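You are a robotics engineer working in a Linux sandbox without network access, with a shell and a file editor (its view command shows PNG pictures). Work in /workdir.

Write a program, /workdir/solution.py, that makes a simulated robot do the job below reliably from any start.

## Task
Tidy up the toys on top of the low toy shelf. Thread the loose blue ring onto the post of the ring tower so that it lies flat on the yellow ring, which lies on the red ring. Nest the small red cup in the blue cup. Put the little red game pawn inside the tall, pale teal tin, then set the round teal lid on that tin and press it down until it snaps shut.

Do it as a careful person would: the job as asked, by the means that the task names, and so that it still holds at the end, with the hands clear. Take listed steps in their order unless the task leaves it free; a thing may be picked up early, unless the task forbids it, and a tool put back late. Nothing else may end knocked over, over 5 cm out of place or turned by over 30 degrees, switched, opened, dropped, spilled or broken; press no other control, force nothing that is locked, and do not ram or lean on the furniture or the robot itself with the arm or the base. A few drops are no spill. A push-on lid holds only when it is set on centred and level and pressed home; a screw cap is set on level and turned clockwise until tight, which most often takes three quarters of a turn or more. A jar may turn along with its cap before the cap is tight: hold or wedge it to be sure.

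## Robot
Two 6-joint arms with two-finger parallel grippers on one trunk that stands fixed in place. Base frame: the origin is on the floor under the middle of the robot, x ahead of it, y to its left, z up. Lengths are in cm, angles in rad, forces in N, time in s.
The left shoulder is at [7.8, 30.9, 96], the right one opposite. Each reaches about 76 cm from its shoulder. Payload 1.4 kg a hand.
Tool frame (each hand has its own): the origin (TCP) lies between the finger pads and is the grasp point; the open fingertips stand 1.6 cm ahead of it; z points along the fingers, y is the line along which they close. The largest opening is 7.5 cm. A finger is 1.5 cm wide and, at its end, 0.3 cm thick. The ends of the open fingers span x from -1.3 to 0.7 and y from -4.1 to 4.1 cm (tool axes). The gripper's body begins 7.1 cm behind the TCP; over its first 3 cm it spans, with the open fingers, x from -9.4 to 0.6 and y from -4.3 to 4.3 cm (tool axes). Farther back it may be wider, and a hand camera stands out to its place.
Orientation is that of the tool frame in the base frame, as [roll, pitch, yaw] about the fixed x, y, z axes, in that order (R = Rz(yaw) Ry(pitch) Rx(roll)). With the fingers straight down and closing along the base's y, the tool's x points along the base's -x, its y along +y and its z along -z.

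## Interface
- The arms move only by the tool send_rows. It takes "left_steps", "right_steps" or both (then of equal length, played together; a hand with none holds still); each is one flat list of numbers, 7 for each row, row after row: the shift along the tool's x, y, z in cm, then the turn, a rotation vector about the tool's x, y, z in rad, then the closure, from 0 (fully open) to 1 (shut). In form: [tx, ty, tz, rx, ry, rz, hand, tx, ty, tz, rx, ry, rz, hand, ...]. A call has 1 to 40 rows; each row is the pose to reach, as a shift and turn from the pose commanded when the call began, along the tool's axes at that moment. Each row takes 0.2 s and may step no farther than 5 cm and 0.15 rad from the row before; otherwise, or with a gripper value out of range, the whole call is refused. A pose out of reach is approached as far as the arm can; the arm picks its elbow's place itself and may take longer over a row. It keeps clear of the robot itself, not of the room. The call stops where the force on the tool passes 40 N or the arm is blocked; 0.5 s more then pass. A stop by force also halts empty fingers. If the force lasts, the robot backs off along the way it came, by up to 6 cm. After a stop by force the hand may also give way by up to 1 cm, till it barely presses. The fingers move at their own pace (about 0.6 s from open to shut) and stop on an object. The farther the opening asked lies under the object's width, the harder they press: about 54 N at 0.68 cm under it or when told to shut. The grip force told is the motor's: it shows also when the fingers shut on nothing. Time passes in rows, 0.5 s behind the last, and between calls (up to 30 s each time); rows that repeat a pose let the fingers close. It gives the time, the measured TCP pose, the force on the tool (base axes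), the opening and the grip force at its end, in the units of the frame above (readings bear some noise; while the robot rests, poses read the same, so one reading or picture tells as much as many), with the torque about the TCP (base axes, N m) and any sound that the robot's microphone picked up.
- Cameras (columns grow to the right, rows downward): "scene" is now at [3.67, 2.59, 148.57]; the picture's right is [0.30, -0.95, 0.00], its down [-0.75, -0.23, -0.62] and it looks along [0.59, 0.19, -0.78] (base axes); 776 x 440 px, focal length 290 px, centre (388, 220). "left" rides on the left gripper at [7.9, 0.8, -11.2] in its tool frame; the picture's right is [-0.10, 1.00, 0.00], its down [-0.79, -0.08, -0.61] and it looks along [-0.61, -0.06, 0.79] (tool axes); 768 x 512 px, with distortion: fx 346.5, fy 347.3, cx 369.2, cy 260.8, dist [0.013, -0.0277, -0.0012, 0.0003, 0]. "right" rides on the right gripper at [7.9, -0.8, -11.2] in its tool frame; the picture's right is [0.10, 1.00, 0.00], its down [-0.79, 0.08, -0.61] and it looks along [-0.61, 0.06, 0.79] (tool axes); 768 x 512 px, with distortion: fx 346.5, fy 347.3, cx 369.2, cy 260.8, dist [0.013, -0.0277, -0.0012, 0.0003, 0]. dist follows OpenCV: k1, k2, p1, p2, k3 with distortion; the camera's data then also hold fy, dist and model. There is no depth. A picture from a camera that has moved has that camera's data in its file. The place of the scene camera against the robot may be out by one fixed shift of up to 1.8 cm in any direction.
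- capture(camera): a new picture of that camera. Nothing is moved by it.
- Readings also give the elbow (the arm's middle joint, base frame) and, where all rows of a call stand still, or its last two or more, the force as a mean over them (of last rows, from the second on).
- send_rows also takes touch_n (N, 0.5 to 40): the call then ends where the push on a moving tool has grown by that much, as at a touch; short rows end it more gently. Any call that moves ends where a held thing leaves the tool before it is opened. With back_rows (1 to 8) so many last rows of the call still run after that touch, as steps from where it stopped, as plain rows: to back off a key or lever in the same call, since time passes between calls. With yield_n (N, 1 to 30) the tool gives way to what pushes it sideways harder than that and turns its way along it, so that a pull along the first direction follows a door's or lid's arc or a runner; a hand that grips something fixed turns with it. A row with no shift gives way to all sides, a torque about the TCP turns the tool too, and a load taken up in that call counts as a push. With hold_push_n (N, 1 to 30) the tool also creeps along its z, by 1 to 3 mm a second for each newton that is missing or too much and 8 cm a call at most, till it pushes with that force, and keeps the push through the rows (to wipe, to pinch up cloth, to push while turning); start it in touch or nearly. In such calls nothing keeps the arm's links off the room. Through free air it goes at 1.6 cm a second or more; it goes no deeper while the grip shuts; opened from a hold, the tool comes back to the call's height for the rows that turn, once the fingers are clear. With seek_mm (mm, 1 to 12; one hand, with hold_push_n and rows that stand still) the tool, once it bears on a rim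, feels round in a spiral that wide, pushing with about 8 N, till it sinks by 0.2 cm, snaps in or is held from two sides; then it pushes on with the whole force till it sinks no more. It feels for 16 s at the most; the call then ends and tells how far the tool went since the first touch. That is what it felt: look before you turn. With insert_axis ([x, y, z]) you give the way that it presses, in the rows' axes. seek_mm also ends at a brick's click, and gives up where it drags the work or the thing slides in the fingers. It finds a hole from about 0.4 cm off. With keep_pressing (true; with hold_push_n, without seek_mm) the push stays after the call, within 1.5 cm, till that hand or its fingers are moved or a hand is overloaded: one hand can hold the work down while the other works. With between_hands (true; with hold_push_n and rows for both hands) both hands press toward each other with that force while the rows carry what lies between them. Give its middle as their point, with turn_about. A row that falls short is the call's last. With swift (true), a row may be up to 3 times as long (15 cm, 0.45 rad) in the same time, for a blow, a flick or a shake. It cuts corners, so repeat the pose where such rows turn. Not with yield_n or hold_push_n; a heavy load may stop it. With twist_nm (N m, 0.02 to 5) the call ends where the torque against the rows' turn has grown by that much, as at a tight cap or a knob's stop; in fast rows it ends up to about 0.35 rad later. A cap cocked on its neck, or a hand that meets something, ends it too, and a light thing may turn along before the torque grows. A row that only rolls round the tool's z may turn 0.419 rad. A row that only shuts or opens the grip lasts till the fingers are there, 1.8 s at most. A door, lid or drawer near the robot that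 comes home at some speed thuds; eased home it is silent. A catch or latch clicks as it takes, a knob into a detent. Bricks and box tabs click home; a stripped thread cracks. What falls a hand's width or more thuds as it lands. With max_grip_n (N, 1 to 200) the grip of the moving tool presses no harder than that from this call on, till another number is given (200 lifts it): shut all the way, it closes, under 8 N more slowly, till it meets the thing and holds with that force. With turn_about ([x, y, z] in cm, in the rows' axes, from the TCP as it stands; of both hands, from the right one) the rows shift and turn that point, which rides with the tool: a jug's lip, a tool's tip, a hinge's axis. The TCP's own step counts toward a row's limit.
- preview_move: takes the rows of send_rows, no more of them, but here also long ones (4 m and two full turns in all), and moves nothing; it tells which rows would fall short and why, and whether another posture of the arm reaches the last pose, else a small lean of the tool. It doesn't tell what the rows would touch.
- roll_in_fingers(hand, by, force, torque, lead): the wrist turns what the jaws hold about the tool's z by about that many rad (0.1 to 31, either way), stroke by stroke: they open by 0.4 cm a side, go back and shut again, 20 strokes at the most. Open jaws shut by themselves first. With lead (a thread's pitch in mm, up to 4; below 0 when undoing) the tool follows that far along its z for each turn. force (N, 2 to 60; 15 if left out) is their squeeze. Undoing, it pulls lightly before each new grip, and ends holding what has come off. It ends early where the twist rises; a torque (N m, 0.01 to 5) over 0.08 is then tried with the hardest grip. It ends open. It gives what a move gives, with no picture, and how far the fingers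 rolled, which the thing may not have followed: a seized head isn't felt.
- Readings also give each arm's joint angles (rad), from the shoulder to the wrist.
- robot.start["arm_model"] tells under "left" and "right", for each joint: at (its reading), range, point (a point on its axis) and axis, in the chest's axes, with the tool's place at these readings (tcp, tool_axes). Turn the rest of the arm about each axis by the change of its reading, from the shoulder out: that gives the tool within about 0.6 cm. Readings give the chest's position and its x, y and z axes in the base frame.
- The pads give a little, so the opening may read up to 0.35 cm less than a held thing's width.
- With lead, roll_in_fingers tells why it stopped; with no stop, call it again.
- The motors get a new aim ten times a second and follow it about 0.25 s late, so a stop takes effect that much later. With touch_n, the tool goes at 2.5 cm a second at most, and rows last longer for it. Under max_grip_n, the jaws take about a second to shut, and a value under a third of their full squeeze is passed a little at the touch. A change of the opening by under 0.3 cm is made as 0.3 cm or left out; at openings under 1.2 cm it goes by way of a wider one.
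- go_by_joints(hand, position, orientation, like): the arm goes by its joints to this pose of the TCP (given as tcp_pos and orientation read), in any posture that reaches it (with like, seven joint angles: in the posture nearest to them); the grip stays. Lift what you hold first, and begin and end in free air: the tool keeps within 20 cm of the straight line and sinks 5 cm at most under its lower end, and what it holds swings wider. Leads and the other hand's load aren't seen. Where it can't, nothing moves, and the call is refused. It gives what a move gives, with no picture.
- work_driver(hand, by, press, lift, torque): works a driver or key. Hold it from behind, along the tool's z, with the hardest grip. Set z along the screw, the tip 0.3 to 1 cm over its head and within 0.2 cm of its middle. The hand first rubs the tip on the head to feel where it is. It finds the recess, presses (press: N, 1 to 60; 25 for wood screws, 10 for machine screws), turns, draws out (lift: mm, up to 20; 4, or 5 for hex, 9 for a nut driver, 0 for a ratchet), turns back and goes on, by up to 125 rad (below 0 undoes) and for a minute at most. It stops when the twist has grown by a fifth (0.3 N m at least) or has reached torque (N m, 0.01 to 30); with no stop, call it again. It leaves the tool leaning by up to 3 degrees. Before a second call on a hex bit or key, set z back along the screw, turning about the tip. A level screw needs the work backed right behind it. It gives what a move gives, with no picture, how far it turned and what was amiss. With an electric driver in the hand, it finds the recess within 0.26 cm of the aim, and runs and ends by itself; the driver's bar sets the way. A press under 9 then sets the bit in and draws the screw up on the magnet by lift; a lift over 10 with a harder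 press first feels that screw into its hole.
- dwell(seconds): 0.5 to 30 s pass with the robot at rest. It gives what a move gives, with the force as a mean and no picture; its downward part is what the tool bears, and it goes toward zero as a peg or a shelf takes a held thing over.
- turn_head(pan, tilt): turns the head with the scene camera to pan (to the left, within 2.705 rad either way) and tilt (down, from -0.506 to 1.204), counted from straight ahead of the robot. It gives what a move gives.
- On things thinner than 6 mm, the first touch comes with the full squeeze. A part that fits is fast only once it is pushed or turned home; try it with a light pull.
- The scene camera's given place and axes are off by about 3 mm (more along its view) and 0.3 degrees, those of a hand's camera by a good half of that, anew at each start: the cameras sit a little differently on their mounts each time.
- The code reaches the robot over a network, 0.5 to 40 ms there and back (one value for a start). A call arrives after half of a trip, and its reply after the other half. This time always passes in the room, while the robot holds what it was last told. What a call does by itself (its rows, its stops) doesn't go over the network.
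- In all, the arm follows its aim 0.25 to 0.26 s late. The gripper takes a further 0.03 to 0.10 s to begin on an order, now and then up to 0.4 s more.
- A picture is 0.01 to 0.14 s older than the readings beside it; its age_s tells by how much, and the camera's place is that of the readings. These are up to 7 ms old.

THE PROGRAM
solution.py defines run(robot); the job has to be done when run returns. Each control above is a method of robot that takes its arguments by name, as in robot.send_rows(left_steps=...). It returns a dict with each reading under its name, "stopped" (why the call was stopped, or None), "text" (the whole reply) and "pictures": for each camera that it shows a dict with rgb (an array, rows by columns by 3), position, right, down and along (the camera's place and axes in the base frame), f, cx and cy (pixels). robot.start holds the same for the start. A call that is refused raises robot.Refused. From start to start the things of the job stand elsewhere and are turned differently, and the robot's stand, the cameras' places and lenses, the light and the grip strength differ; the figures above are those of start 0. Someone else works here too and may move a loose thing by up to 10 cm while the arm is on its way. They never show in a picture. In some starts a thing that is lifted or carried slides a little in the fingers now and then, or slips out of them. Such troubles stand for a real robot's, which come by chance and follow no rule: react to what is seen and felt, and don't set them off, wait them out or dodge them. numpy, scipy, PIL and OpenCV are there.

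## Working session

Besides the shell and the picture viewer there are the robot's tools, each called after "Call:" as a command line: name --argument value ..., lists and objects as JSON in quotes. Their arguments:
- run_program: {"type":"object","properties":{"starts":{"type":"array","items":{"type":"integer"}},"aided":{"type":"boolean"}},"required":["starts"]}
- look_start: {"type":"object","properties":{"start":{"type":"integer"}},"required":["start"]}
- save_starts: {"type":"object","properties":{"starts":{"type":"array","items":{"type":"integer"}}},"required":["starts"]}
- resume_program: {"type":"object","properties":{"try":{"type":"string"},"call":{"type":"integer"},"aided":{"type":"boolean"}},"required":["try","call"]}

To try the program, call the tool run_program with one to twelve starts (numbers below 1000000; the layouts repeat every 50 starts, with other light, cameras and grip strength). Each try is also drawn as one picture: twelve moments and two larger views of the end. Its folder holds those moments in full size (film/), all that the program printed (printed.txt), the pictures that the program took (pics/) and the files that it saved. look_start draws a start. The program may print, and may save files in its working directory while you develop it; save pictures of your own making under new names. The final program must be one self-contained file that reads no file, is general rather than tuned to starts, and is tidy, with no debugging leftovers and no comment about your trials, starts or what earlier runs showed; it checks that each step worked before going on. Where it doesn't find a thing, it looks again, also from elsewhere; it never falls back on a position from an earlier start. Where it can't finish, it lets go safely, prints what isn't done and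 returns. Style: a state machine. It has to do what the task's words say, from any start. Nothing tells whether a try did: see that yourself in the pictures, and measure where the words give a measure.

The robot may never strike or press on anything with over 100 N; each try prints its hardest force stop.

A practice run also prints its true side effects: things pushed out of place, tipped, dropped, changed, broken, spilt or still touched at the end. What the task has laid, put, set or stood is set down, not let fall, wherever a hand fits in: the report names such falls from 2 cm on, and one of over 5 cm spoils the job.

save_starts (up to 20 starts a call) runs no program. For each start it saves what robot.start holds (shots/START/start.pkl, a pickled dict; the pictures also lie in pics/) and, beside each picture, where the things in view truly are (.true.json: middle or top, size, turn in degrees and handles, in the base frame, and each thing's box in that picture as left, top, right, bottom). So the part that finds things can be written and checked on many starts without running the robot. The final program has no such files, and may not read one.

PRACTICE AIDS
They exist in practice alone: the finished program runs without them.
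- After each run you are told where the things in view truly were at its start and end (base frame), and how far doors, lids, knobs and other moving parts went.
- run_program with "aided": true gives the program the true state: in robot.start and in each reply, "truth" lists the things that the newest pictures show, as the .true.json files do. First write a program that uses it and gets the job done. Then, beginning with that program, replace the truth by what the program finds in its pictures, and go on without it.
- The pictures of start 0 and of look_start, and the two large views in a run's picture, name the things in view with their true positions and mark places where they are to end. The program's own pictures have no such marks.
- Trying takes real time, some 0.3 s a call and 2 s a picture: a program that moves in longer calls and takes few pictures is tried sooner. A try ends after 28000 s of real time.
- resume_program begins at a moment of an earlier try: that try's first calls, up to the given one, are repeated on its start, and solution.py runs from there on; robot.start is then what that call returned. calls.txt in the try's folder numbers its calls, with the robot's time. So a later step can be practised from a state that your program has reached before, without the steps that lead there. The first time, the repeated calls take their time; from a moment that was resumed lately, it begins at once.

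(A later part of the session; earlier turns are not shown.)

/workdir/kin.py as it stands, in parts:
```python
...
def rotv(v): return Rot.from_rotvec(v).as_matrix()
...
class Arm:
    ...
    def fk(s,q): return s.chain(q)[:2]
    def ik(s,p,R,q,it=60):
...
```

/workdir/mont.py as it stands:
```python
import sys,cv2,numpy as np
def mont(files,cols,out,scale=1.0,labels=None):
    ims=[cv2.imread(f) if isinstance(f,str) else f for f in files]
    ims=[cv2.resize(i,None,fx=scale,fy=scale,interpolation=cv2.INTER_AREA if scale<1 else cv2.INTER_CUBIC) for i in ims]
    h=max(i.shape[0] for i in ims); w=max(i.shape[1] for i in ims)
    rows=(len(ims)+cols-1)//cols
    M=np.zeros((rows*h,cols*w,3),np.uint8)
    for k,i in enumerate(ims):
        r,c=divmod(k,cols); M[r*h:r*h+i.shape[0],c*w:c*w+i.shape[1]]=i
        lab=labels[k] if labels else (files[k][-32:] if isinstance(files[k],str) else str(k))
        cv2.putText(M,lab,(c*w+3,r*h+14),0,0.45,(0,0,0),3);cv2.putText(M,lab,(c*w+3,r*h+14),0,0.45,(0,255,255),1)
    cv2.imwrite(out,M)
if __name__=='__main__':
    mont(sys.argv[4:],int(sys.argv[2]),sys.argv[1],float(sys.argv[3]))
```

```bash
cd /workdir && python3 - <<'E'
import pickle,numpy as np
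for s in range(40):
    d=pickle.load(open(f'shots/{s}/start.pkl','rb'))
    print(s,[(c,p['f'],p['cx'],p['cy'],p['rgb'].shape[:2]) for c,p in d['pictures'].items()])
from kin import *
np.set_printoptions(precision=2,suppress=True)
d=pickle.load(open('shots/8/start.pkl','rb'))
L=Arm(d,'left');R=Arm(d,'right')
def tool(tilt,yaw,roll):
    return rotv([0,0,yaw])@rotv([0,-tilt,0])@np.diag([-1.,1,-1])@rotv([0,0,roll])
r=np.radians
for nm,a,p,RR in [('L',L,[32,24,112],tool(r(50),r(-75),0)),('R',R,[36,-12,100],tool(0,0,0)),('R',R,[36,-12,100],tool(0,r(90),0)),('R',R,[36,-12,100],tool(0,r(-80),0)),('R',R,[36,-12,100],tool(0,r(135),0))]:
    print(nm,a.ik(np.array(p),RR,a.q0))
E
```

```text
0 [('scene', 290.2, 388.0, 220.0, (440, 776)), ('right', 346.5, 369.2, 260.8, (512, 768)), ('left', 346.5, 369.2, 260.8, (512, 768))]
1 [('scene', 299.2, 388.0, 220.0, (440, 776)), ('right', 346.5, 369.2, 260.8, (512, 768)), ('left', 346.5, 369.2, 260.8, (512, 768))]
2 [('scene', 305.8, 388.0, 220.0, (440, 776)), ('right', 346.5, 369.2, 260.8, (512, 768)), ('left', 346.5, 369.2, 260.8, (512, 768))]
3 [('scene', 363.0, 388.0, 220.0, (440, 776)), ('right', 346.5, 369.2, 260.8, (512, 768)), ('left', 346.5, 369.2, 260.8, (512, 768))]
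4 [('scene', 265.2, 388.0, 220.0, (440, 776)), ('right', 346.5, 369.2, 260.8, (512, 768)), ('left', 346.5, 369.2, 260.8, (512, 768))]
5 [('scene', 300.8, 388.0, 220.0, (440, 776)), ('right', 346.5, 369.2, 260.8, (512, 768)), ('left', 346.5, 369.2, 260.8, (512, 768))]
6 [('scene', 359.1, 388.0, 220.0, (440, 776)), ('right', 346.5, 369.2, 260.8, (512, 768)), ('left', 346.5, 369.2, 260.8, (512, 768))]
7 [('scene', 329.6, 388.0, 220.0, (440, 776)), ('right', 346.5, 369.2, 260.8, (512, 768)), ('left', 346.5, 369.2, 260.8, (512, 768))]
8 [('scene', 345.1, 388.0, 220.0, (440, 776)), ('right', 346.5, 369.2, 260.8, (512, 768)), ('left', 346.5, 369.2, 260.8, (512, 768))]
9 [('scene', 364.4, 388.0, 220.0, (440, 776)), ('right', 346.5, 369.2, 260.8, (512, 768)), ('left', 346.5, 369.2, 260.8, (512, 768))]
10 [('scene', 289.5, 388.0, 220.0, (440, 776)), ('right', 346.5, 369.2, 260.8, (512, 768)), ('left', 346.5, 369.2, 260.8, (512, 768))]
11 [('scene', 287.2, 388.0, 220.0, (440, 776)), ('right', 346.5, 369.2, 260.8, (512, 768)), ('left', 346.5, 369.2, 260.8, (512, 768))]
12 [('scene', 271.9, 388.0, 220.0, (440, 776)), ('right', 346.5, 369.2, 260.8, (512, 768)), ('left', 346.5, 369.2, 260.8, (512, 768))]
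13 [('scene', 340.6, 388.0, 220.0, (440, 776)), ('right', 346.5, 369.2, 260.8, (512, 768)), ('left', 346.5, 369.2, 260.8, (512, 768))]
14 [('scene', 344.1, 388.0, 220.0, (440, 776)), ('right', 346.5, 369.2, 260.8, (512, 768)), ('left', 346.5, 369.2, 260.8, (512, 768))]
15 [('scene', 276.8, 388.0, 220.0, (440, 776)), ('right', 346.5, 369.2, 260.8, (512, 768)), ('left', 346.5, 369.2, 260.8, (512, 768))]
16 [('scene', 271.9, 388.0, 220.0, (440, 776)), ('right', 346.5, 369.2, 260.8, (512, 768)), ('left', 346.5, 369.2, 260.8, (512, 768))]
17 [('scene', 335.7, 388.0, 220.0, (440, 776)), ('right', 346.5, 369.2, 260.8, (512, 768)), ('left', 346.5, 369.2, 260.8, (512, 768))]
18 [('scene', 334.6, 388.0, 220.0, (440, 776)), ('right', 346.5, 369.2, 260.8, (512, 768)), ('left', 346.5, 369.2, 260.8, (512, 768))]
19 [('scene', 351.3, 388.0, 220.0, (440, 776)), ('right', 346.5, 369.2, 260.8, (512, 768)), ('left', 346.5, 369.2, 260.8, (512, 768))]
20 [('scene', 271.6, 388.0, 220.0, (440, 776)), ('right', 346.5, 369.2, 260.8, (512, 768)), ('left', 346.5, 369.2, 260.8, (512, 768))]
21 [('scene', 324.8, 388.0, 220.0, (440, 776)), ('right', 346.5, 369.2, 260.8, (512, 768)), ('left', 346.5, 369.2, 260.8, (512, 768))]
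22 [('scene', 322.3, 388.0, 220.0, (440, 776)), ('right', 346.5, 369.2, 260.8, (512, 768)), ('left', 346.5, 369.2, 260.8, (512, 768))]
23 [('scene', 308.4, 388.0, 220.0, (440, 776)), ('right', 346.5, 369.2, 260.8, (512, 768)), ('left', 346.5, 369.2, 260.8, (512, 768))]
24 [('scene', 352.7, 388.0, 220.0, (440, 776)), ('right', 346.5, 369.2, 260.8, (512, 768)), ('left', 346.5, 369.2, 260.8, (512, 768))]
25 [('scene', 270.9, 388.0, 220.0, (440, 776)), ('right', 346.5, 369.2, 260.8, (512, 768)), ('left', 346.5, 369.2, 260.8, (512, 768))]
26 [('scene', 267.8, 388.0, 220.0, (440, 776)), ('right', 346.5, 369.2, 260.8, (512, 768)), ('left', 346.5, 369.2, 260.8, (512, 768))]
27 [('scene', 313.1, 388.0, 220.0, (440, 776)), ('right', 346.5, 369.2, 260.8, (512, 768)), ('left', 346.5, 369.2, 260.8, (512, 768))]
28 [('scene', 342.8, 388.0, 220.0, (440, 776)), ('right', 346.5, 369.2, 260.8, (512, 768)), ('left', 346.5, 369.2, 260.8, (512, 768))]
29 [('scene', 319.2, 388.0, 220.0, (440, 776)), ('right', 346.5, 369.2, 260.8, (512, 768)), ('left', 346.5, 369.2, 260.8, (512, 768))]
30 [('scene', 347.7, 388.0, 220.0, (440, 776)), ('right', 346.5, 369.2, 260.8, (512, 768)), ('left', 346.5, 369.2, 260.8, (512, 768))]
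31 [('scene', 265.9, 388.0, 220.0, (440, 776)), ('right', 346.5, 369.2, 260.8, (512, 768)), ('left', 346.5, 369.2, 260.8, (512, 768))]
32 [('scene', 293.6, 388.0, 220.0, (440, 776)), ('right', 346.5, 369.2, 260.8, (512, 768)), ('left', 346.5, 369.2, 260.8, (512, 768))]
33 [('scene', 270.8, 388.0, 220.0, (440, 776)), ('right', 346.5, 369.2, 260.8, (512, 768)), ('left', 346.5, 369.2, 260.8, (512, 768))]
34 [('scene', 294.3, 388.0, 220.0, (440, 776)), ('right', 346.5, 369.2, 260.8, (512, 768)), ('left', 346.5, 369.2, 260.8, (512, 768))]
35 [('scene', 292.8, 388.0, 220.0, (440, 776)), ('right', 346.5, 369.2, 260.8, (512, 768)), ('left', 346.5, 369.2, 260.8, (512, 768))]
36 [('scene', 362.2, 388.0, 220.0, (440, 776)), ('right', 346.5, 369.2, 260.8, (512, 768)), ('left', 346.5, 369.2, 260.8, (512, 768))]
37 [('scene', 318.3, 388.0, 220.0, (440, 776)), ('right', 346.5, 369.2, 260.8, (512, 768)), ('left', 346.5, 369.2, 260.8, (512, 768))]
38 [('scene', 305.5, 388.0, 220.0, (440, 776)), ('right', 346.5, 369.2, 260.8, (512, 768)), ('left', 346.5, 369.2, 260.8, (512, 768))]
39 [('scene', 267.4, 388.0, 220.0, (440, 776)), ('right', 346.5, 369.2, 260.8, (512, 768)), ('left', 346.5, 369.2, 260.8, (512, 768))]
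L (array([-0.15, -0.07,  1.42,  1.51,  0.71, -1.4 ]), False)
R (array([0.48, 0.47, 1.16, 1.51, 1.57, 0.48]), False)
R (array([ 0.64,  0.41,  1.25,  1.48,  1.57, -0.93]), True)
R (array([0.42, 0.25, 1.46, 1.43, 1.57, 1.81]), True)
R (array([ 0.67,  0.27,  1.43,  1.43,  1.57, -1.69]), True)
```

```bash
cd /workdir && cat > lib0.py <<'E'
import numpy as np, pickle, time
from scipy.spatial.transform import Rotation as Rot
def rotv(v): return Rot.from_rotvec(v).as_matrix()
def logr(R): return Rot.from_matrix(R).as_rotvec()
def rpy(a): return Rot.from_euler('xyz',a).as_matrix()
E
sed -n '/^class Arm/,/^if __name__/p' kin.py | head -n -1 >> lib0.py
cat >> lib0.py <<'E'
r=np.radians
def tool(tilt,yaw,roll=0):
    return rotv([0,0,r(yaw)])@rotv([0,-r(tilt),0])@np.diag([-1.,1,-1])@rotv([0,0,r(roll)])
class X:
    def __init__(s,robot):
        s.rb=robot; s.last=robot.start; s.arm={k:Arm(robot.start,k) for k in ('left','right')}
        s.log=[]; s.cl={'left':0,'right':0}
        s.cmd={k:s.pose(k) for k in s.arm}
    def pose(s,k): return np.array(s.last[k+'_tcp_pos']),rpy(s.last[k+'_orientation'])
    def q(s,k): return np.array(s.last[k+'_joint angles'])[[0,1,3,4,5,6]]
    def call(s,name,**kw):
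        t=time.time(); rep=getattr(s.rb,name)(**kw)
        s.last={**s.last,**{k:v for k,v in rep.items() if k!='pictures'}}
        if rep.get('stopped'): print('STOPPED',rep['stopped'])
        return rep
    def send(s,k,poses,cl=None,**kw):
        if cl is not None: s.cl[k]=cl
        for i in range(0,len(poses),40):
            p0,R0=s.cmd[k]; rows=[]
            for p,R in poses[i:i+40]: rows+=[*(R0.T@(p-p0)),*logr(R0.T@R),s.cl[k]]
            rep=s.call('send_rows',**{k+'_steps':[float(x) for x in rows]},**kw)
            s.cmd[k]=poses[i:i+40][-1]
        return rep
    def goq(s,k,q1,cl=None):
        a=s.arm[k]; q0,_=a.ik(*s.cmd[k],s.q(k)); q1=np.array(q1)
        n=2
        while True:
            ps=[a.fk(q0+(q1-q0)*t) for t in np.linspace(0,1,n+1)]
            ps[0]=s.cmd[k]
            if all(np.linalg.norm(u[0]-v[0])<3.5 and np.linalg.norm(logr(u[1].T@v[1]))<0.13 for u,v in zip(ps,ps[1:])): break
            n+=1
        return s.send(k,ps[1:]+ps[-1:],cl)
    def go(s,k,p,R,cl=None):
        q,ok=s.arm[k].ik(np.array(p,float),R,s.q(k))
        if not ok: print('no ik',k,p)
        return s.goq(k,q,cl)
    def line(s,k,p,R=None,step=2.0,cl=None,**kw):
        p0,R0=s.cmd[k]; R=R0 if R is None else R; p=np.array(p,float); w=logr(R0.T@R)
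        n=int(max(np.linalg.norm(p-p0)/step,np.linalg.norm(w)/0.1))+1
        return s.send(k,[(p0+(p-p0)*t,R0@rotv(w*t)) for t in list(np.linspace(0,1,n+1)[1:])+[1]],cl,**kw)
    def snap(s,c,tag=''):
        rep=s.call('capture',camera=c)
        s.log.append(dict(tag=tag,cam=c,pic=rep['pictures'][c],rd={k:v for k,v in s.last.items() if k not in('pictures','text','arm_model')},cmd=dict(s.cmd)))
        return rep
    def save(s): pickle.dump(s.log,open('log.pkl','wb'))
E
cat > e1.py <<'E'
def run(robot):
    x=X(robot)
    print([m for m in dir(robot) if not m.startswith('_')])
    print(robot.start.get('truth'))
    t=time.time()
    rep=x.go('left',[28,14,112],tool(50,-40))
    print(time.time()-t,rep.keys(),rep['pictures'].keys(),rep['text'])
    rep=x.go('right',[45,-8,110],tool(50,30))
    print(x.cmd,rep['text'])
    rep=x.call('turn_head',pan=-0.1,tilt=0.75); print(rep.keys(),rep['pictures'].keys())
    q=x.q('right')
    for roll in (0,-1.0,-1.9,1.0,1.9):
        q[5]=roll
        x.goq('right',q)
        t=time.time()
        rep=x.snap('left'); print(time.time()-t, rep.keys()); x.snap('scene')
        print(x.cmd['right'][0],x.pose('right')[0],logr(x.cmd['right'][1].T@x.pose('right')[1]),x.last['right_ft_force'])
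    print(rep['text'])
    x.save()
E
cat lib0.py e1.py > solution.py; python3 -c "
from lib0 import *
d=pickle.load(open('shots/8/start.pkl','rb'))
L=Arm(d,'left');R=Arm(d,'right')
print(L.ik(np.array([28,14,112.]),tool(50,-40),L.q0),R.ik(np.array([45,-8,110.]),tool(50,30),R.q0))"
```

```text
(array([ 0.58911988, -0.50171362,  1.83132466,  0.94210007,  1.48763231,
       -0.069954  ]), True) (array([ 0.51098268,  0.10832636,  1.43938147,  0.72129985,  1.56069661,
       -0.00843129]), True)
```

Call:
run_program --starts '[8]' --aided true

```text
start 8: the program ran to its end; ended at 20 s after 18 calls; force stops 0; side effects: none; picture: runs/004_start8/film.png
truly, at the start (base frame, cm): tower ring middle [39.1, 22.0, 70.9], turned -60.0 degrees; tower ring middle [50.7, 22.0, 74.3], turned 180.0 degrees; stacking cup middle [51.8, 7.6, 72.0], turned 157.0 degrees; stacking cup top [40.6, -14.8, 70.5], turned 38.0 degrees; game pawn middle [38.6, -25.3, 72.1], turned 27.0 degrees; tea caddy middle [58.4, -3.8, 76.4], turned -102.0 degrees; stacking cup middle [40.6, -14.8, 72.1], turned 38.0 degrees; tower ring middle [50.7, 22.0, 72.5], turned 180.0 degrees; ring tower middle [50.7, 22.0, 76.0], turned 180.0 degrees; tea caddy lid middle [53.7, -22.0, 71.7], turned 180.0 degrees
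truly, at the end (base frame, cm): tower ring middle [39.1, 22.0, 70.9], turned -60.0 degrees; tower ring middle [50.7, 22.0, 74.3], turned 180.0 degrees; stacking cup middle [51.8, 7.6, 72.0], turned 157.0 degrees; stacking cup top [40.6, -14.8, 70.5], turned 38.0 degrees; game pawn middle [38.6, -25.3, 72.1], turned 27.0 degrees; tea caddy middle [58.4, -3.8, 76.4], turned -102.0 degrees; crayon picture of flowers middle [64.1, 8.0, 128.0], turned -90.0 degrees; stacking cup middle [40.6, -14.8, 72.1], turned 38.0 degrees
07, -6.42783597e-01]])), 'right': (array([ 44.99989405,  -8.00006185, 109.99985145]), array([[-5.56662686e-01, -5.00000652e-01,  6.63419928e-01],
       [-3.21390668e-01,  8.66025027e-01,  3.83025705e-01],
       [-7.66051364e-01, -8.55713054e-07, -6.42779362e-01]]))} t: 4.9
left_tcp_pos: [27.97, 14.11, 112.03]
left_orientation: [-3.134, 0.867, 2.461]
left_ft_force: [1.2, 0.1, 1.9]
left_wrist_torque: [0.06, 0.04, 0.04]
left_gripper_width: 7.5
left_grasp_force: 0.0
left_joint angles: [0.588, -0.499, 0.0, 1.824, 0.951, 1.492, -0.061]
left_elbow: [-2.79, 35.91, 119.19]
right_tcp_pos: [44.98, -8.1, 109.04]
right_orientation: [3.129, 0.852, -2.627]
right_ft_force: [2.8, 0.7, 0.4]
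right_wrist_torque: [0.03, 0.08, 0.0]
right_gripper_width: 7.5
right_grasp_force: 0.0
right_joint angles: [0.506, 0.115, 0.0, 1.457, 0.717, 1.552, -0.007]
right_elbow: [10.4, -27.59, 122.19]
right joints allow a turn about the tool's z of: [2.094, -2.094]
chest position: [0.0, -0.0, 96.01]
chest axes: [[1.0, 0.0, 0.0], [0.0, 1.0, 0.0], [0.0, 0.0, 1.0]]
head pan, tilt: [-0.236, 1.143]
dict_keys(['stopped', 'text', 't', 'left_tcp_pos', 'left_orientation', 'left_ft_force', 'left_wrist_torque', 'left_gripper_width', 'left_grasp_force', 'left_joint angles', 'left_elbow', 'right_tcp_pos', 'right_orientation', 'right_ft_force', 'right_wrist_torque', 'right_gripper_width', 'right_grasp_force', 'right_joint angles', 'right_elbow', 'chest position', 'chest axes', 'head pan, tilt', 'truth', 'pictures']) dict_keys([])
1.2817878723144531 dict_keys(['stopped', 'text', 'taken', 'truth', 'pictures'])
[ 44.97379945  -8.06188795 109.08057515] [ 44.95  -8.09 108.87] [-0.00143669  0.00374433 -0.00659553] [2.5, 1.1, 1.9]
0.7933883666992188 dict_keys(['stopped', 'text', 'taken', 'truth', 'pictures'])
[ 47.97462799 -10.63198616 110.55549151] [ 47.98 -10.71 110.36] [-0.00228036  0.0018249   0.00569783] [2.3, 1.2, 1.3]
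0.8165922164916992 dict_keys(['stopped', 'text', 'taken', 'truth', 'pictures'])
[ 50.39139514  -9.82429416 113.40975545] [ 50.43  -9.83 113.19] [-0.00045532 -0.00160941  0.00788707] [0.9, 0.2, 0.5]
1.062286376953125 dict_keys(['stopped', 'text', 'taken', 'truth', 'pictures'])
[ 44.30238254  -4.20575607 110.65067111] [ 44.29  -4.2  110.43] [ 0.00388668  0.00070423 -0.00694208] [0.0, 0.3, 0.3]
0.8632256984710693 dict_keys(['stopped', 'text', 'taken', 'truth', 'pictures'])
[ 46.26166725  -2.59749466 113.51679238] [ 46.22  -2.62 113.26] [ 0.00700195 -0.00165642 -0.00798524] [-1.2, -0.2, -1.4]
taken
```

```bash
cd /workdir && ls -R runs/004_start8; cat runs/004_start8/calls.txt | cut -c1-200; head -c 3000 runs/004_start8/printed.txt; python3 mont.py v/a.png 2 1 runs/004_start8/pics/0{0[1-9],1,2}*.png
```

```text
runs/004_start8:
calls.txt
film
film.png
log.pkl
pics
printed.txt
solution.py

runs/004_start8/film:
00_0s.png
01_6s.png
02_6s.png
03_7s.png
04_10s.png
05_12s.png
06_12s.png
07_17s.png
08_17s.png
09_20s.png
10_20s.png
11_20s.png

runs/004_start8/pics:
000_left.json
000_left.png
000_right.json
000_right.png
000_scene.json
000_scene.png
006_left.json
006_left.png
007_scene.json
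007_scene.png
009_left.json
009_left.png
010_scene.json
010_scene.png
012_left.json
012_left.png
013_scene.json
013_scene.png
016_left.json
016_left.png
017_scene.json
017_scene.png
019_left.json
019_left.png
020_scene.json
020_scene.png
1 2.6 s send_rows
2 4.9 s send_rows
3 6.2 s turn_head
4 7.3 s send_rows
5 7.3 s capture
6 7.4 s capture
7 9.7 s send_rows
8 9.7 s capture
9 9.8 s capture
10 11.9 s send_rows
11 11.9 s capture
12 12.0 s capture
13 17.3 s send_rows
14 17.4 s capture
15 17.4 s capture
16 19.5 s send_rows
17 19.6 s capture
18 19.6 s capture
['Refused', 'start']
[{'name': 'tower ring', 'centre': [39.1, 22.0, 70.9], 'size': [6.4, 6.4, 1.8], 'yaw': -60.0, 'tilt': 0, 'foot_top_z': [70.0, 71.8]}, {'name': 'tower ring', 'centre': [50.7, 22.0, 74.3], 'size': [7.8, 7.8, 1.8], 'yaw': 180.0, 'tilt': 0, 'foot_top_z': [73.4, 75.2]}, {'name': 'stacking cup', 'centre': [51.8, 7.6, 72.0], 'size': [5.2, 5.2, 4.0], 'yaw': 157.0, 'tilt': 0, 'foot_top_z': [70.0, 74.0]}, {'name': 'stacking cup', 'top': [40.6, -14.8, 70.5], 'size': [3.5, 3.5], 'yaw': 38.0}, {'name': 'game pawn', 'centre': [38.6, -25.3, 72.1], 'size': [2.6, 2.6, 4.3], 'yaw': 27.0, 'tilt': 0, 'foot_top_z': [70.0, 74.3]}, {'name': 'tea caddy', 'centre': [58.4, -3.8, 76.4], 'size': [10.0, 10.0, 12.8], 'yaw': -102.0, 'tilt': 0, 'foot_top_z': [70.0, 82.8]}, {'name': 'stacking cup', 'centre': [40.6, -14.8, 72.1], 'size': [6.0, 6.0, 4.2], 'yaw': 38.0, 'tilt': 0, 'foot_top_z': [70.0, 74.2]}, {'name': 'tower ring', 'centre': [50.7, 22.0, 72.5], 'size': [9.2, 9.2, 1.8], 'yaw': 180.0, 'tilt': 0, 'foot_top_z': [71.6, 73.4]}, {'name': 'ring tower', 'centre': [50.7, 22.0, 76.0], 'size': [11.0, 11.0, 12.0], 'yaw': 180.0, 'tilt': 0, 'foot_top_z': [70.0, 82.0]}, {'name': 'tea caddy lid', 'centre': [53.7, -22.0, 71.7], 'size': [10.4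, 10.4, 3.4], 'yaw': 180.0, 'tilt': 0, 'foot_top_z': [70.0, 73.4], 'handles': [[53.7, -22.0, 73.0]]}]
1.6238799095153809 dict_keys(['stopped', 'text', 't', 'left_tcp_pos', 'left_orientation', 'left_ft_force', 'left_wrist_torque', 'left_gripper_width', 'left_grasp_force', 'left_joint angles', 'left_elbow', 'right_tcp_pos', 'right_orientation', 'right_ft_force', 'right_wrist_torque', 'right_gripper_width', 'right_grasp_force', 'right_joint angles', 'right_elbow', "left joints allow a turn about the tool's z of", 'chest position', 'chest axes', 'head pan, tilt', 'truth', 'pictures']) dict_keys([]) t: 2.6
left_tcp_pos: [27.98, 14.11, 112.04]
left_orientation: [-3.134, 0.867, 2.461]
left_ft_force: [0.7, 2.1, 1.0]
left_wrist_torque: [0.01, 0.07, 0.03]
left_gripper_width: 7.5
left_grasp_force: 0.0
left_joint angles: [0.588, -0.499, 0.0, 1.824, 0.951, 1.492, -0.061]
left_elbow: [-2.79, 35.91, 119.19]
right_tcp_pos: [28.71, -16.56, 101.92]
right_orientation: [3.141, -0.014, 3.141]
right_ft_force: [-0.6, -0.7, 0.0]
right_wrist_torque: [0.0, 0.0, -0.04]
right_gripper_width: 7.5
right_grasp_force: 0.0
right_joint angles: [0.456, 0.138, 0.0, 1.524, 1.492, 1.564, 0.457]
right_elbow: [11.08, -27.5, 122.09]
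left joints allow a turn about the tool's z of: [2.094, -2.269]
chest position: [0.0, -0.0, 96.01]
chest axes: [[1.0, 0.0, 0.0], [0.0, 1.0, 0.0], [0.0, 0.0, 1.0]]
head pan, tilt: [-0.236, 1.143]
{'left': (array([ 27.99996918,  14.00008319, 111.99995703]), array([[-4.92399395e-01,  6.42790755e-01,  5.86824404e-01],
       [ 4.13175009e-01,  7.66041804e-01, -4.92408739e-01],
       [-7.66047810e-01, -5.86110276e-07, -6.42783597e-01]])), 'right': (array([ 44.99989405,  -8.00006185, 109.99985145]), array([[-5.56662686e-01, -5.00000652e-01,  6.6
```

View /workdir/runs/004_start8/film.png

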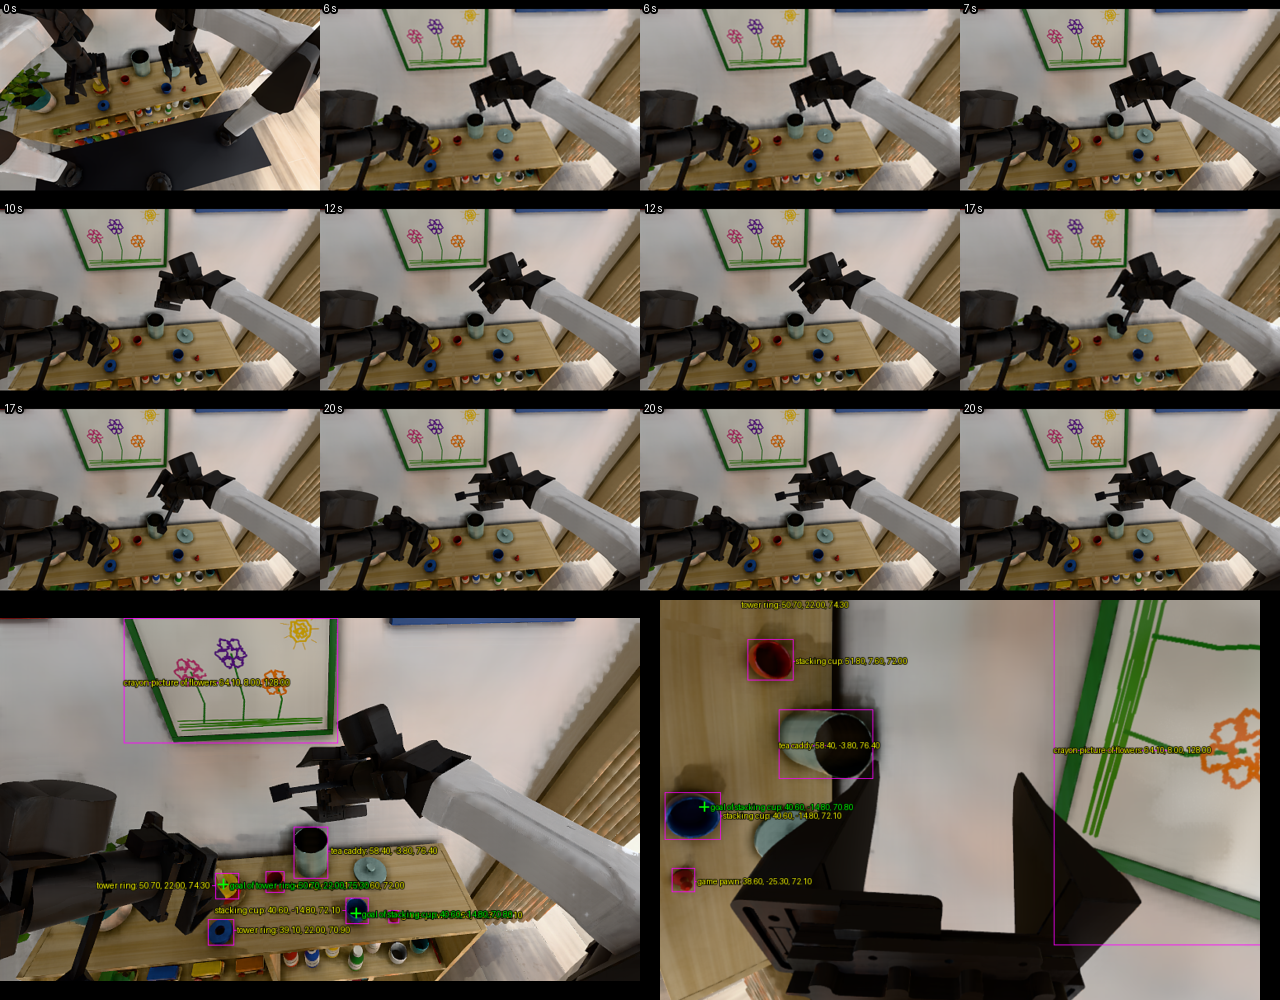

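```bash
cd /workdir && python3 mont.py v/a.png 2 1 runs/004_start8/pics/0{06,09,12,16,19}_left.png; python3 - <<'E'
import cv2
from mont import mont
ims=[cv2.imread(f'runs/004_start8/pics/{n:03d}_scene.png')[90:320,300:600] for n in (7,10,13,17,20)]
mont(ims,3,'v/b.png',2)
E
```

```text
(no output)
```

View /workdir/v/a.png

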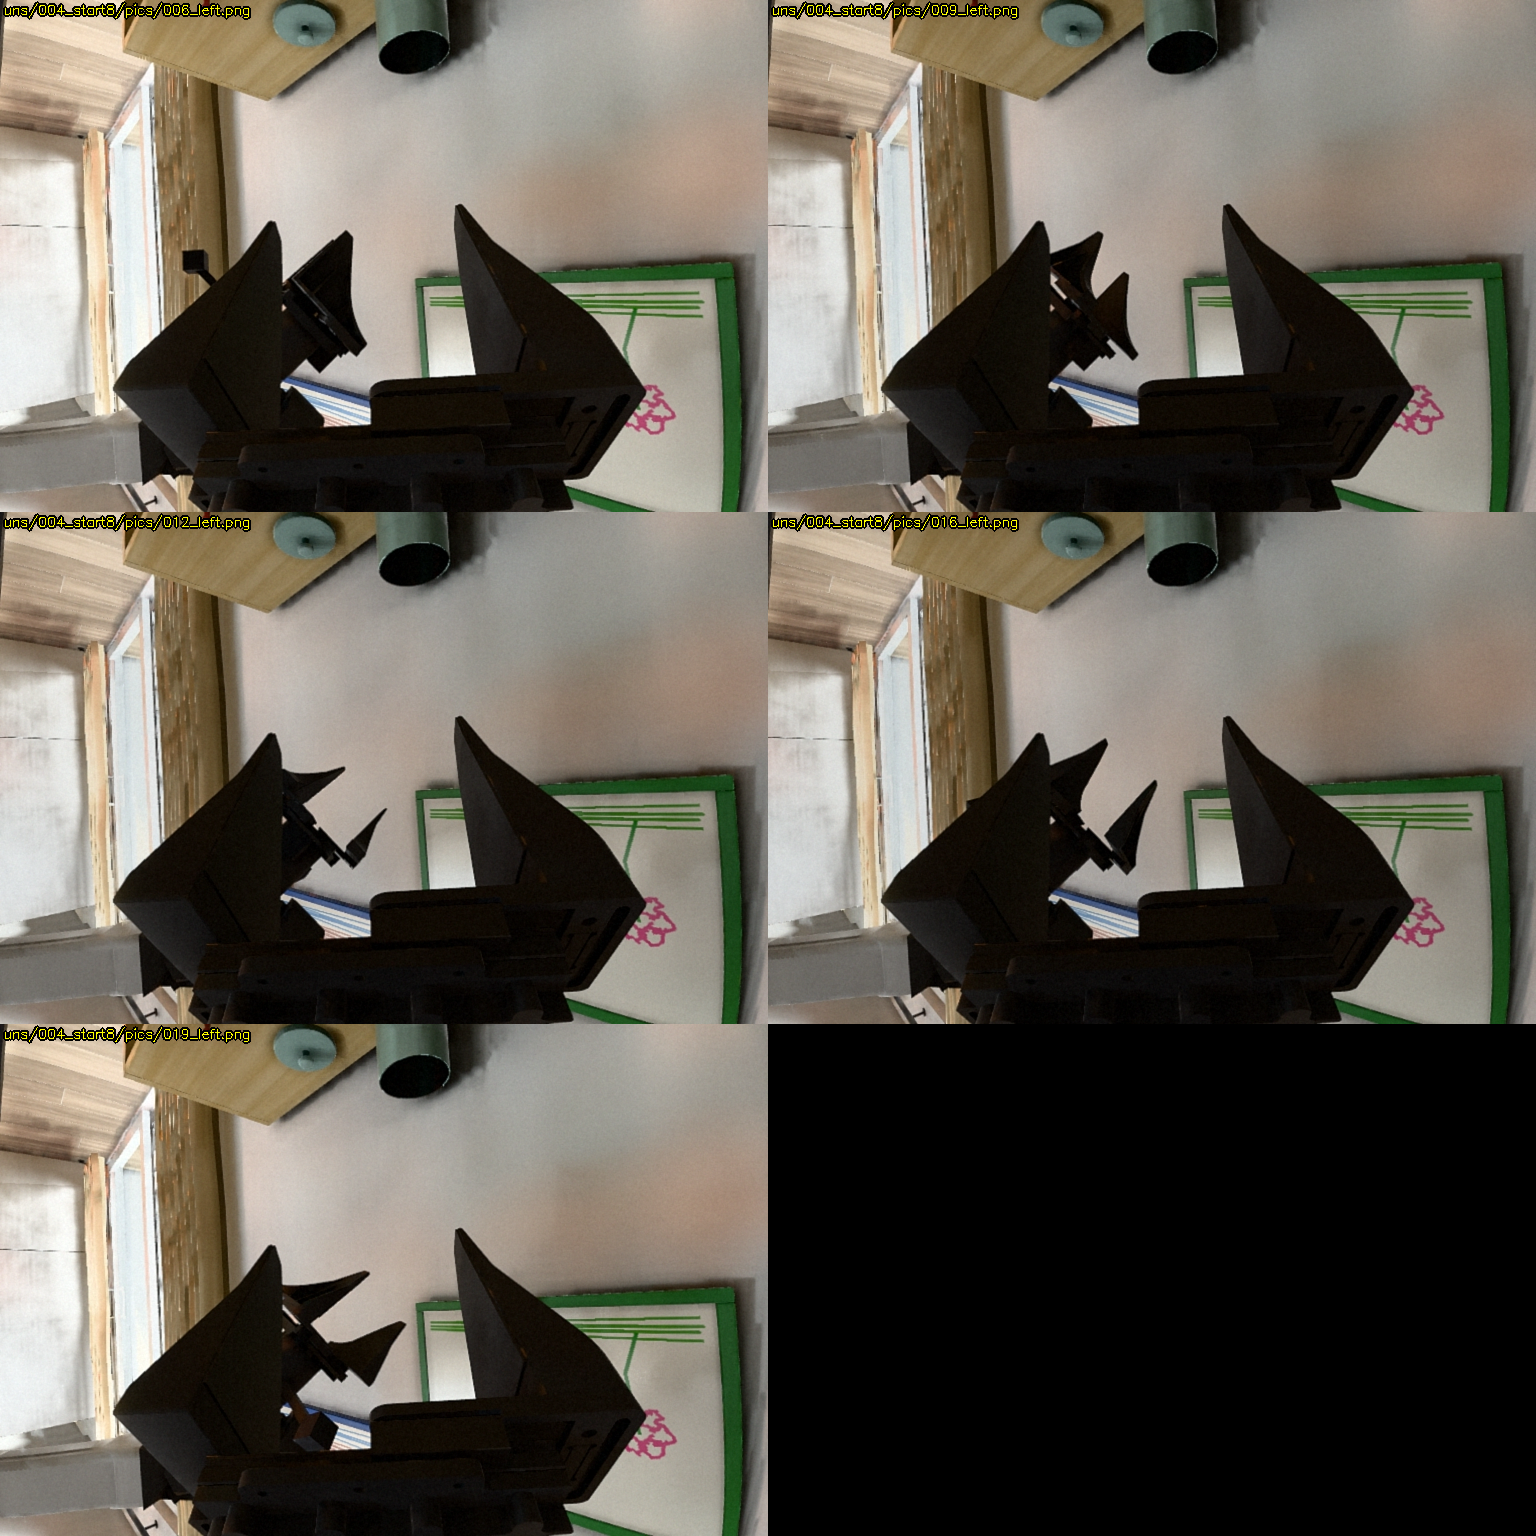

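View /workdir/v/b.png

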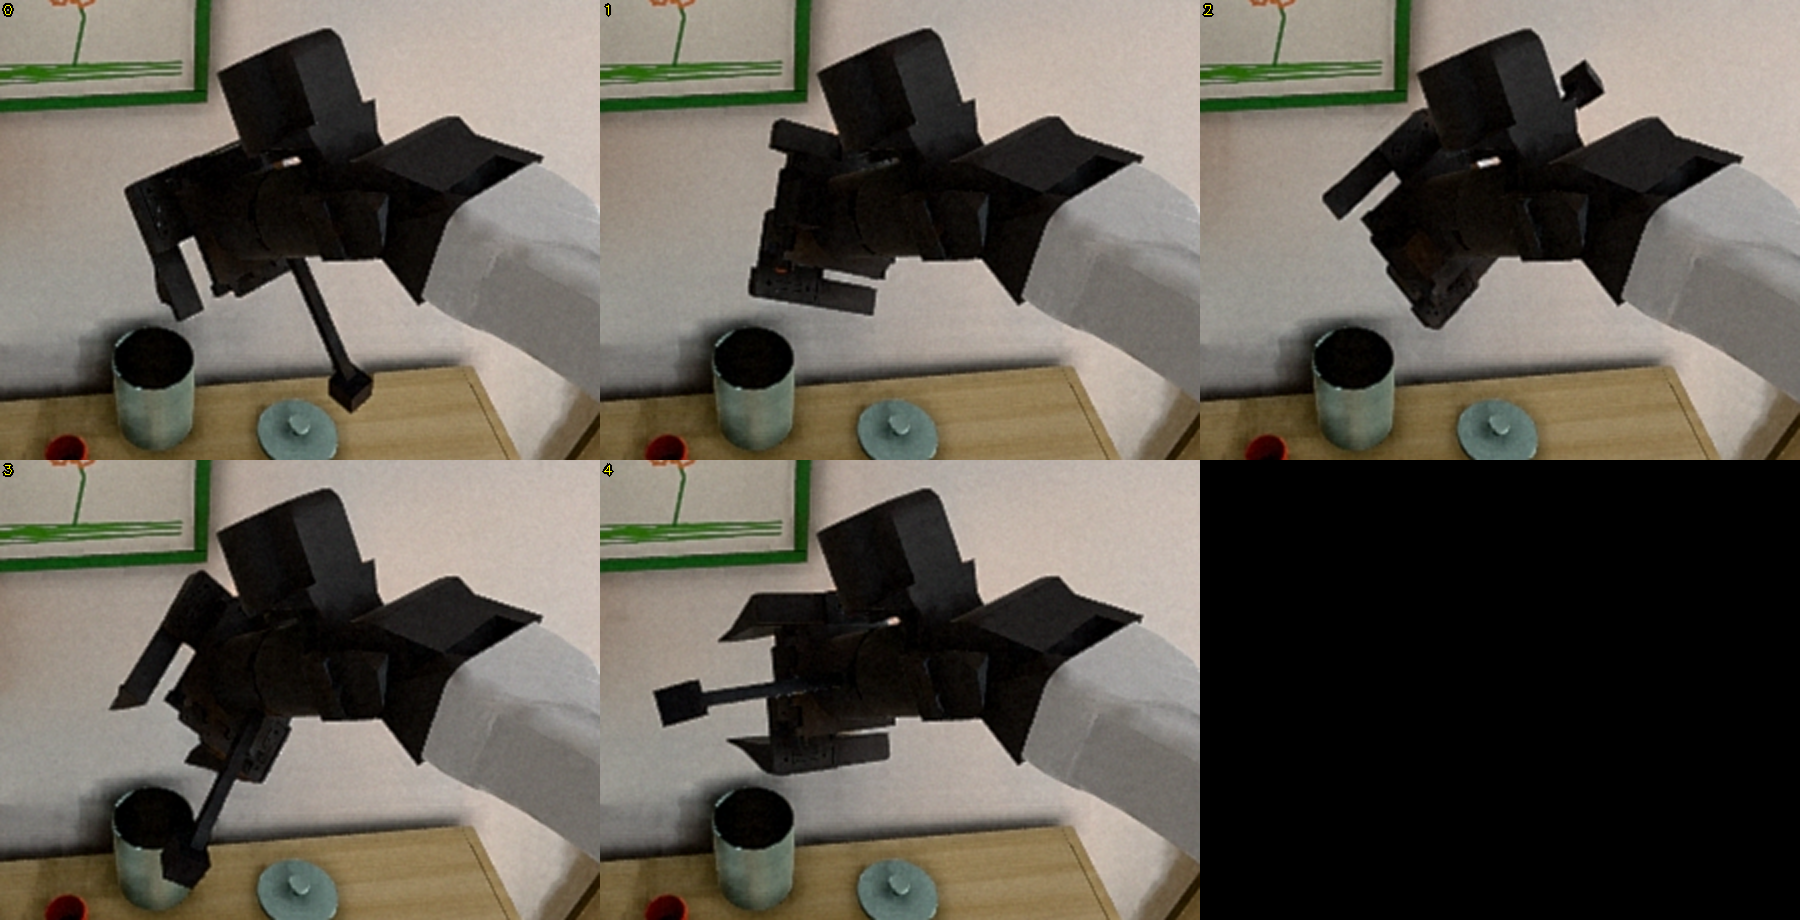

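```bash
cd /workdir && cat > e2.py <<'E'
def run(robot):
    x=X(robot)
    x.go('left',[25,36,104],tool(10,10))
    x.go('right',[38,-12,112],tool(45,35))
    x.call('turn_head',pan=0.0,tilt=0.5)
    a=x.arm['right']
    R=tool(92,80,0)
    q,ok=a.ik(np.array([36,4,126.]),R,x.q('right'));print(q,ok)
    for cl,rolls in ((0,np.linspace(-2,2,11)),(0.85,np.linspace(2,-2,11))):
      for roll in rolls:
        q[5]=roll
        x.goq('right',q,cl)
        x.snap('scene')
    q[5]=0
    x.goq('right',q,0)
    x.go('right',[38,-12,112],tool(45,35))
    # close-ups
    for k,p,R in [('right',[42,-20,84],tool(15,0)),('right',[47,-12,86],tool(25,20)),('right',[50,-22,80],tool(25,0)),('right',[37,-25,79],tool(10,0)),('right',[37,-16,80],tool(10,0)),('right',[45,-8,90],tool(20,25)),('right',[54,-5,88],tool(35,25)),('right',[44,4,82],tool(25,35)),('right',[30,-25,95],tool(10,0)),
        ('left',[35,22,90],tool(10,0)),('left',[38,22,79],tool(5,0)),('left',[42,22,86],tool(15,0)),('left',[49,22,87],tool(20,0)),('left',[48,9,80],tool(25,-20))]:
        x.go(k,np.array([p[0],p[1],max(p[2],88)]),R)
        x.line(k,p,R)
        rep=x.snap(k); x.log[-1]['truth']=rep['truth']
        x.line(k,np.array([p[0],p[1],max(p[2],88)]),R)
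    x.save()
E
cat lib0.py e2.py > solution.py; python3 -c "
from lib0 import *
d=pickle.load(open('shots/8/start.pkl','rb'))
L=Arm(d,'left');R=Arm(d,'right')
print(R.ik(np.array([36,4,126.]),tool(92,80),R.q0))
print(L.ik(np.array([25,36,104.]),tool(10,10),L.q0))"
```

```text
(array([ 0.57332215, -0.05127263,  1.57846803, -0.00769721,  0.74796484,
        0.03765609]), True)
(array([-0.29751428, -0.23838105,  1.7778249 ,  1.42875722,  1.54960553,
       -0.12073819]), True)
```

Call:
run_program --starts '[8]' --aided true

```text
start 8: the program ran to its end; ended at 109 s after 105 calls; force stops 0; side effects: none; picture: runs/005_start8/film.png
truly, at the start (base frame, cm): tower ring middle [39.1, 22.0, 70.9], turned -60.0 degrees; tower ring middle [50.7, 22.0, 74.3], turned 180.0 degrees; stacking cup middle [51.8, 7.6, 72.0], turned 157.0 degrees; stacking cup top [40.6, -14.8, 70.5], turned 38.0 degrees; game pawn middle [38.6, -25.3, 72.1], turned 27.0 degrees; tea caddy middle [58.4, -3.8, 76.4], turned -102.0 degrees; stacking cup middle [40.6, -14.8, 72.1], turned 38.0 degrees; tower ring middle [50.7, 22.0, 72.5], turned 180.0 degrees; ring tower middle [50.7, 22.0, 76.0], turned 180.0 degrees; tea caddy lid middle [53.7, -22.0, 71.7], turned 180.0 degrees
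truly, at the end (base frame, cm): tower ring middle [39.1, 22.0, 70.9], turned -60.0 degrees; tower ring middle [50.7, 22.0, 74.3], turned 180.0 degrees; stacking cup middle [51.8, 7.6, 72.0], turned 157.0 degrees; stacking cup top [40.6, -14.8, 70.5], turned 38.0 degrees; game pawn middle [38.6, -25.3, 72.1], turned 27.0 degrees; tea caddy middle [58.4, -3.8, 76.4], turned -102.0 degrees; tower ring middle [50.7, 22.0, 72.5], turned 180.0 degrees; ring tower middle [50.7, 22.0, 76.0], turned 180.0 degrees; stacking cup middle [40.6, -14.8, 72.1], turned 38.0 degrees; tea caddy lid middle [53.7, -22.0, 71.7], turned 180.0 degrees; red paint bottle middle [40.7, 5.1, 45.3], turned -93.0 degrees; crayon picture of flowers middle [64.1, 8.0, 128.0], turned -90.0 degrees; blue paint bottle middle [39.8, -2.2, 45.3], turned -90.0 degrees
[ 0.57330098 -0.05134472  1.57864653 -0.00788176  0.74791649  0.0377341 ] True
```

```bash
cd /workdir && python3 - <<'E'
import cv2,pickle
from mont import mont
L=pickle.load(open('runs/005_start8/log.pkl','rb'))
ims=[l['pic']['rgb'][:,:,::-1].copy() for l in L]
mont([i[30:440,150:620] for i in ims[:22:2]],4,'v/a.png',1)
mont(ims[22:28],2,'v/b.png',1)
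mont(ims[28:],2,'v/c.png',1)
E
```

```text
(no output)
```

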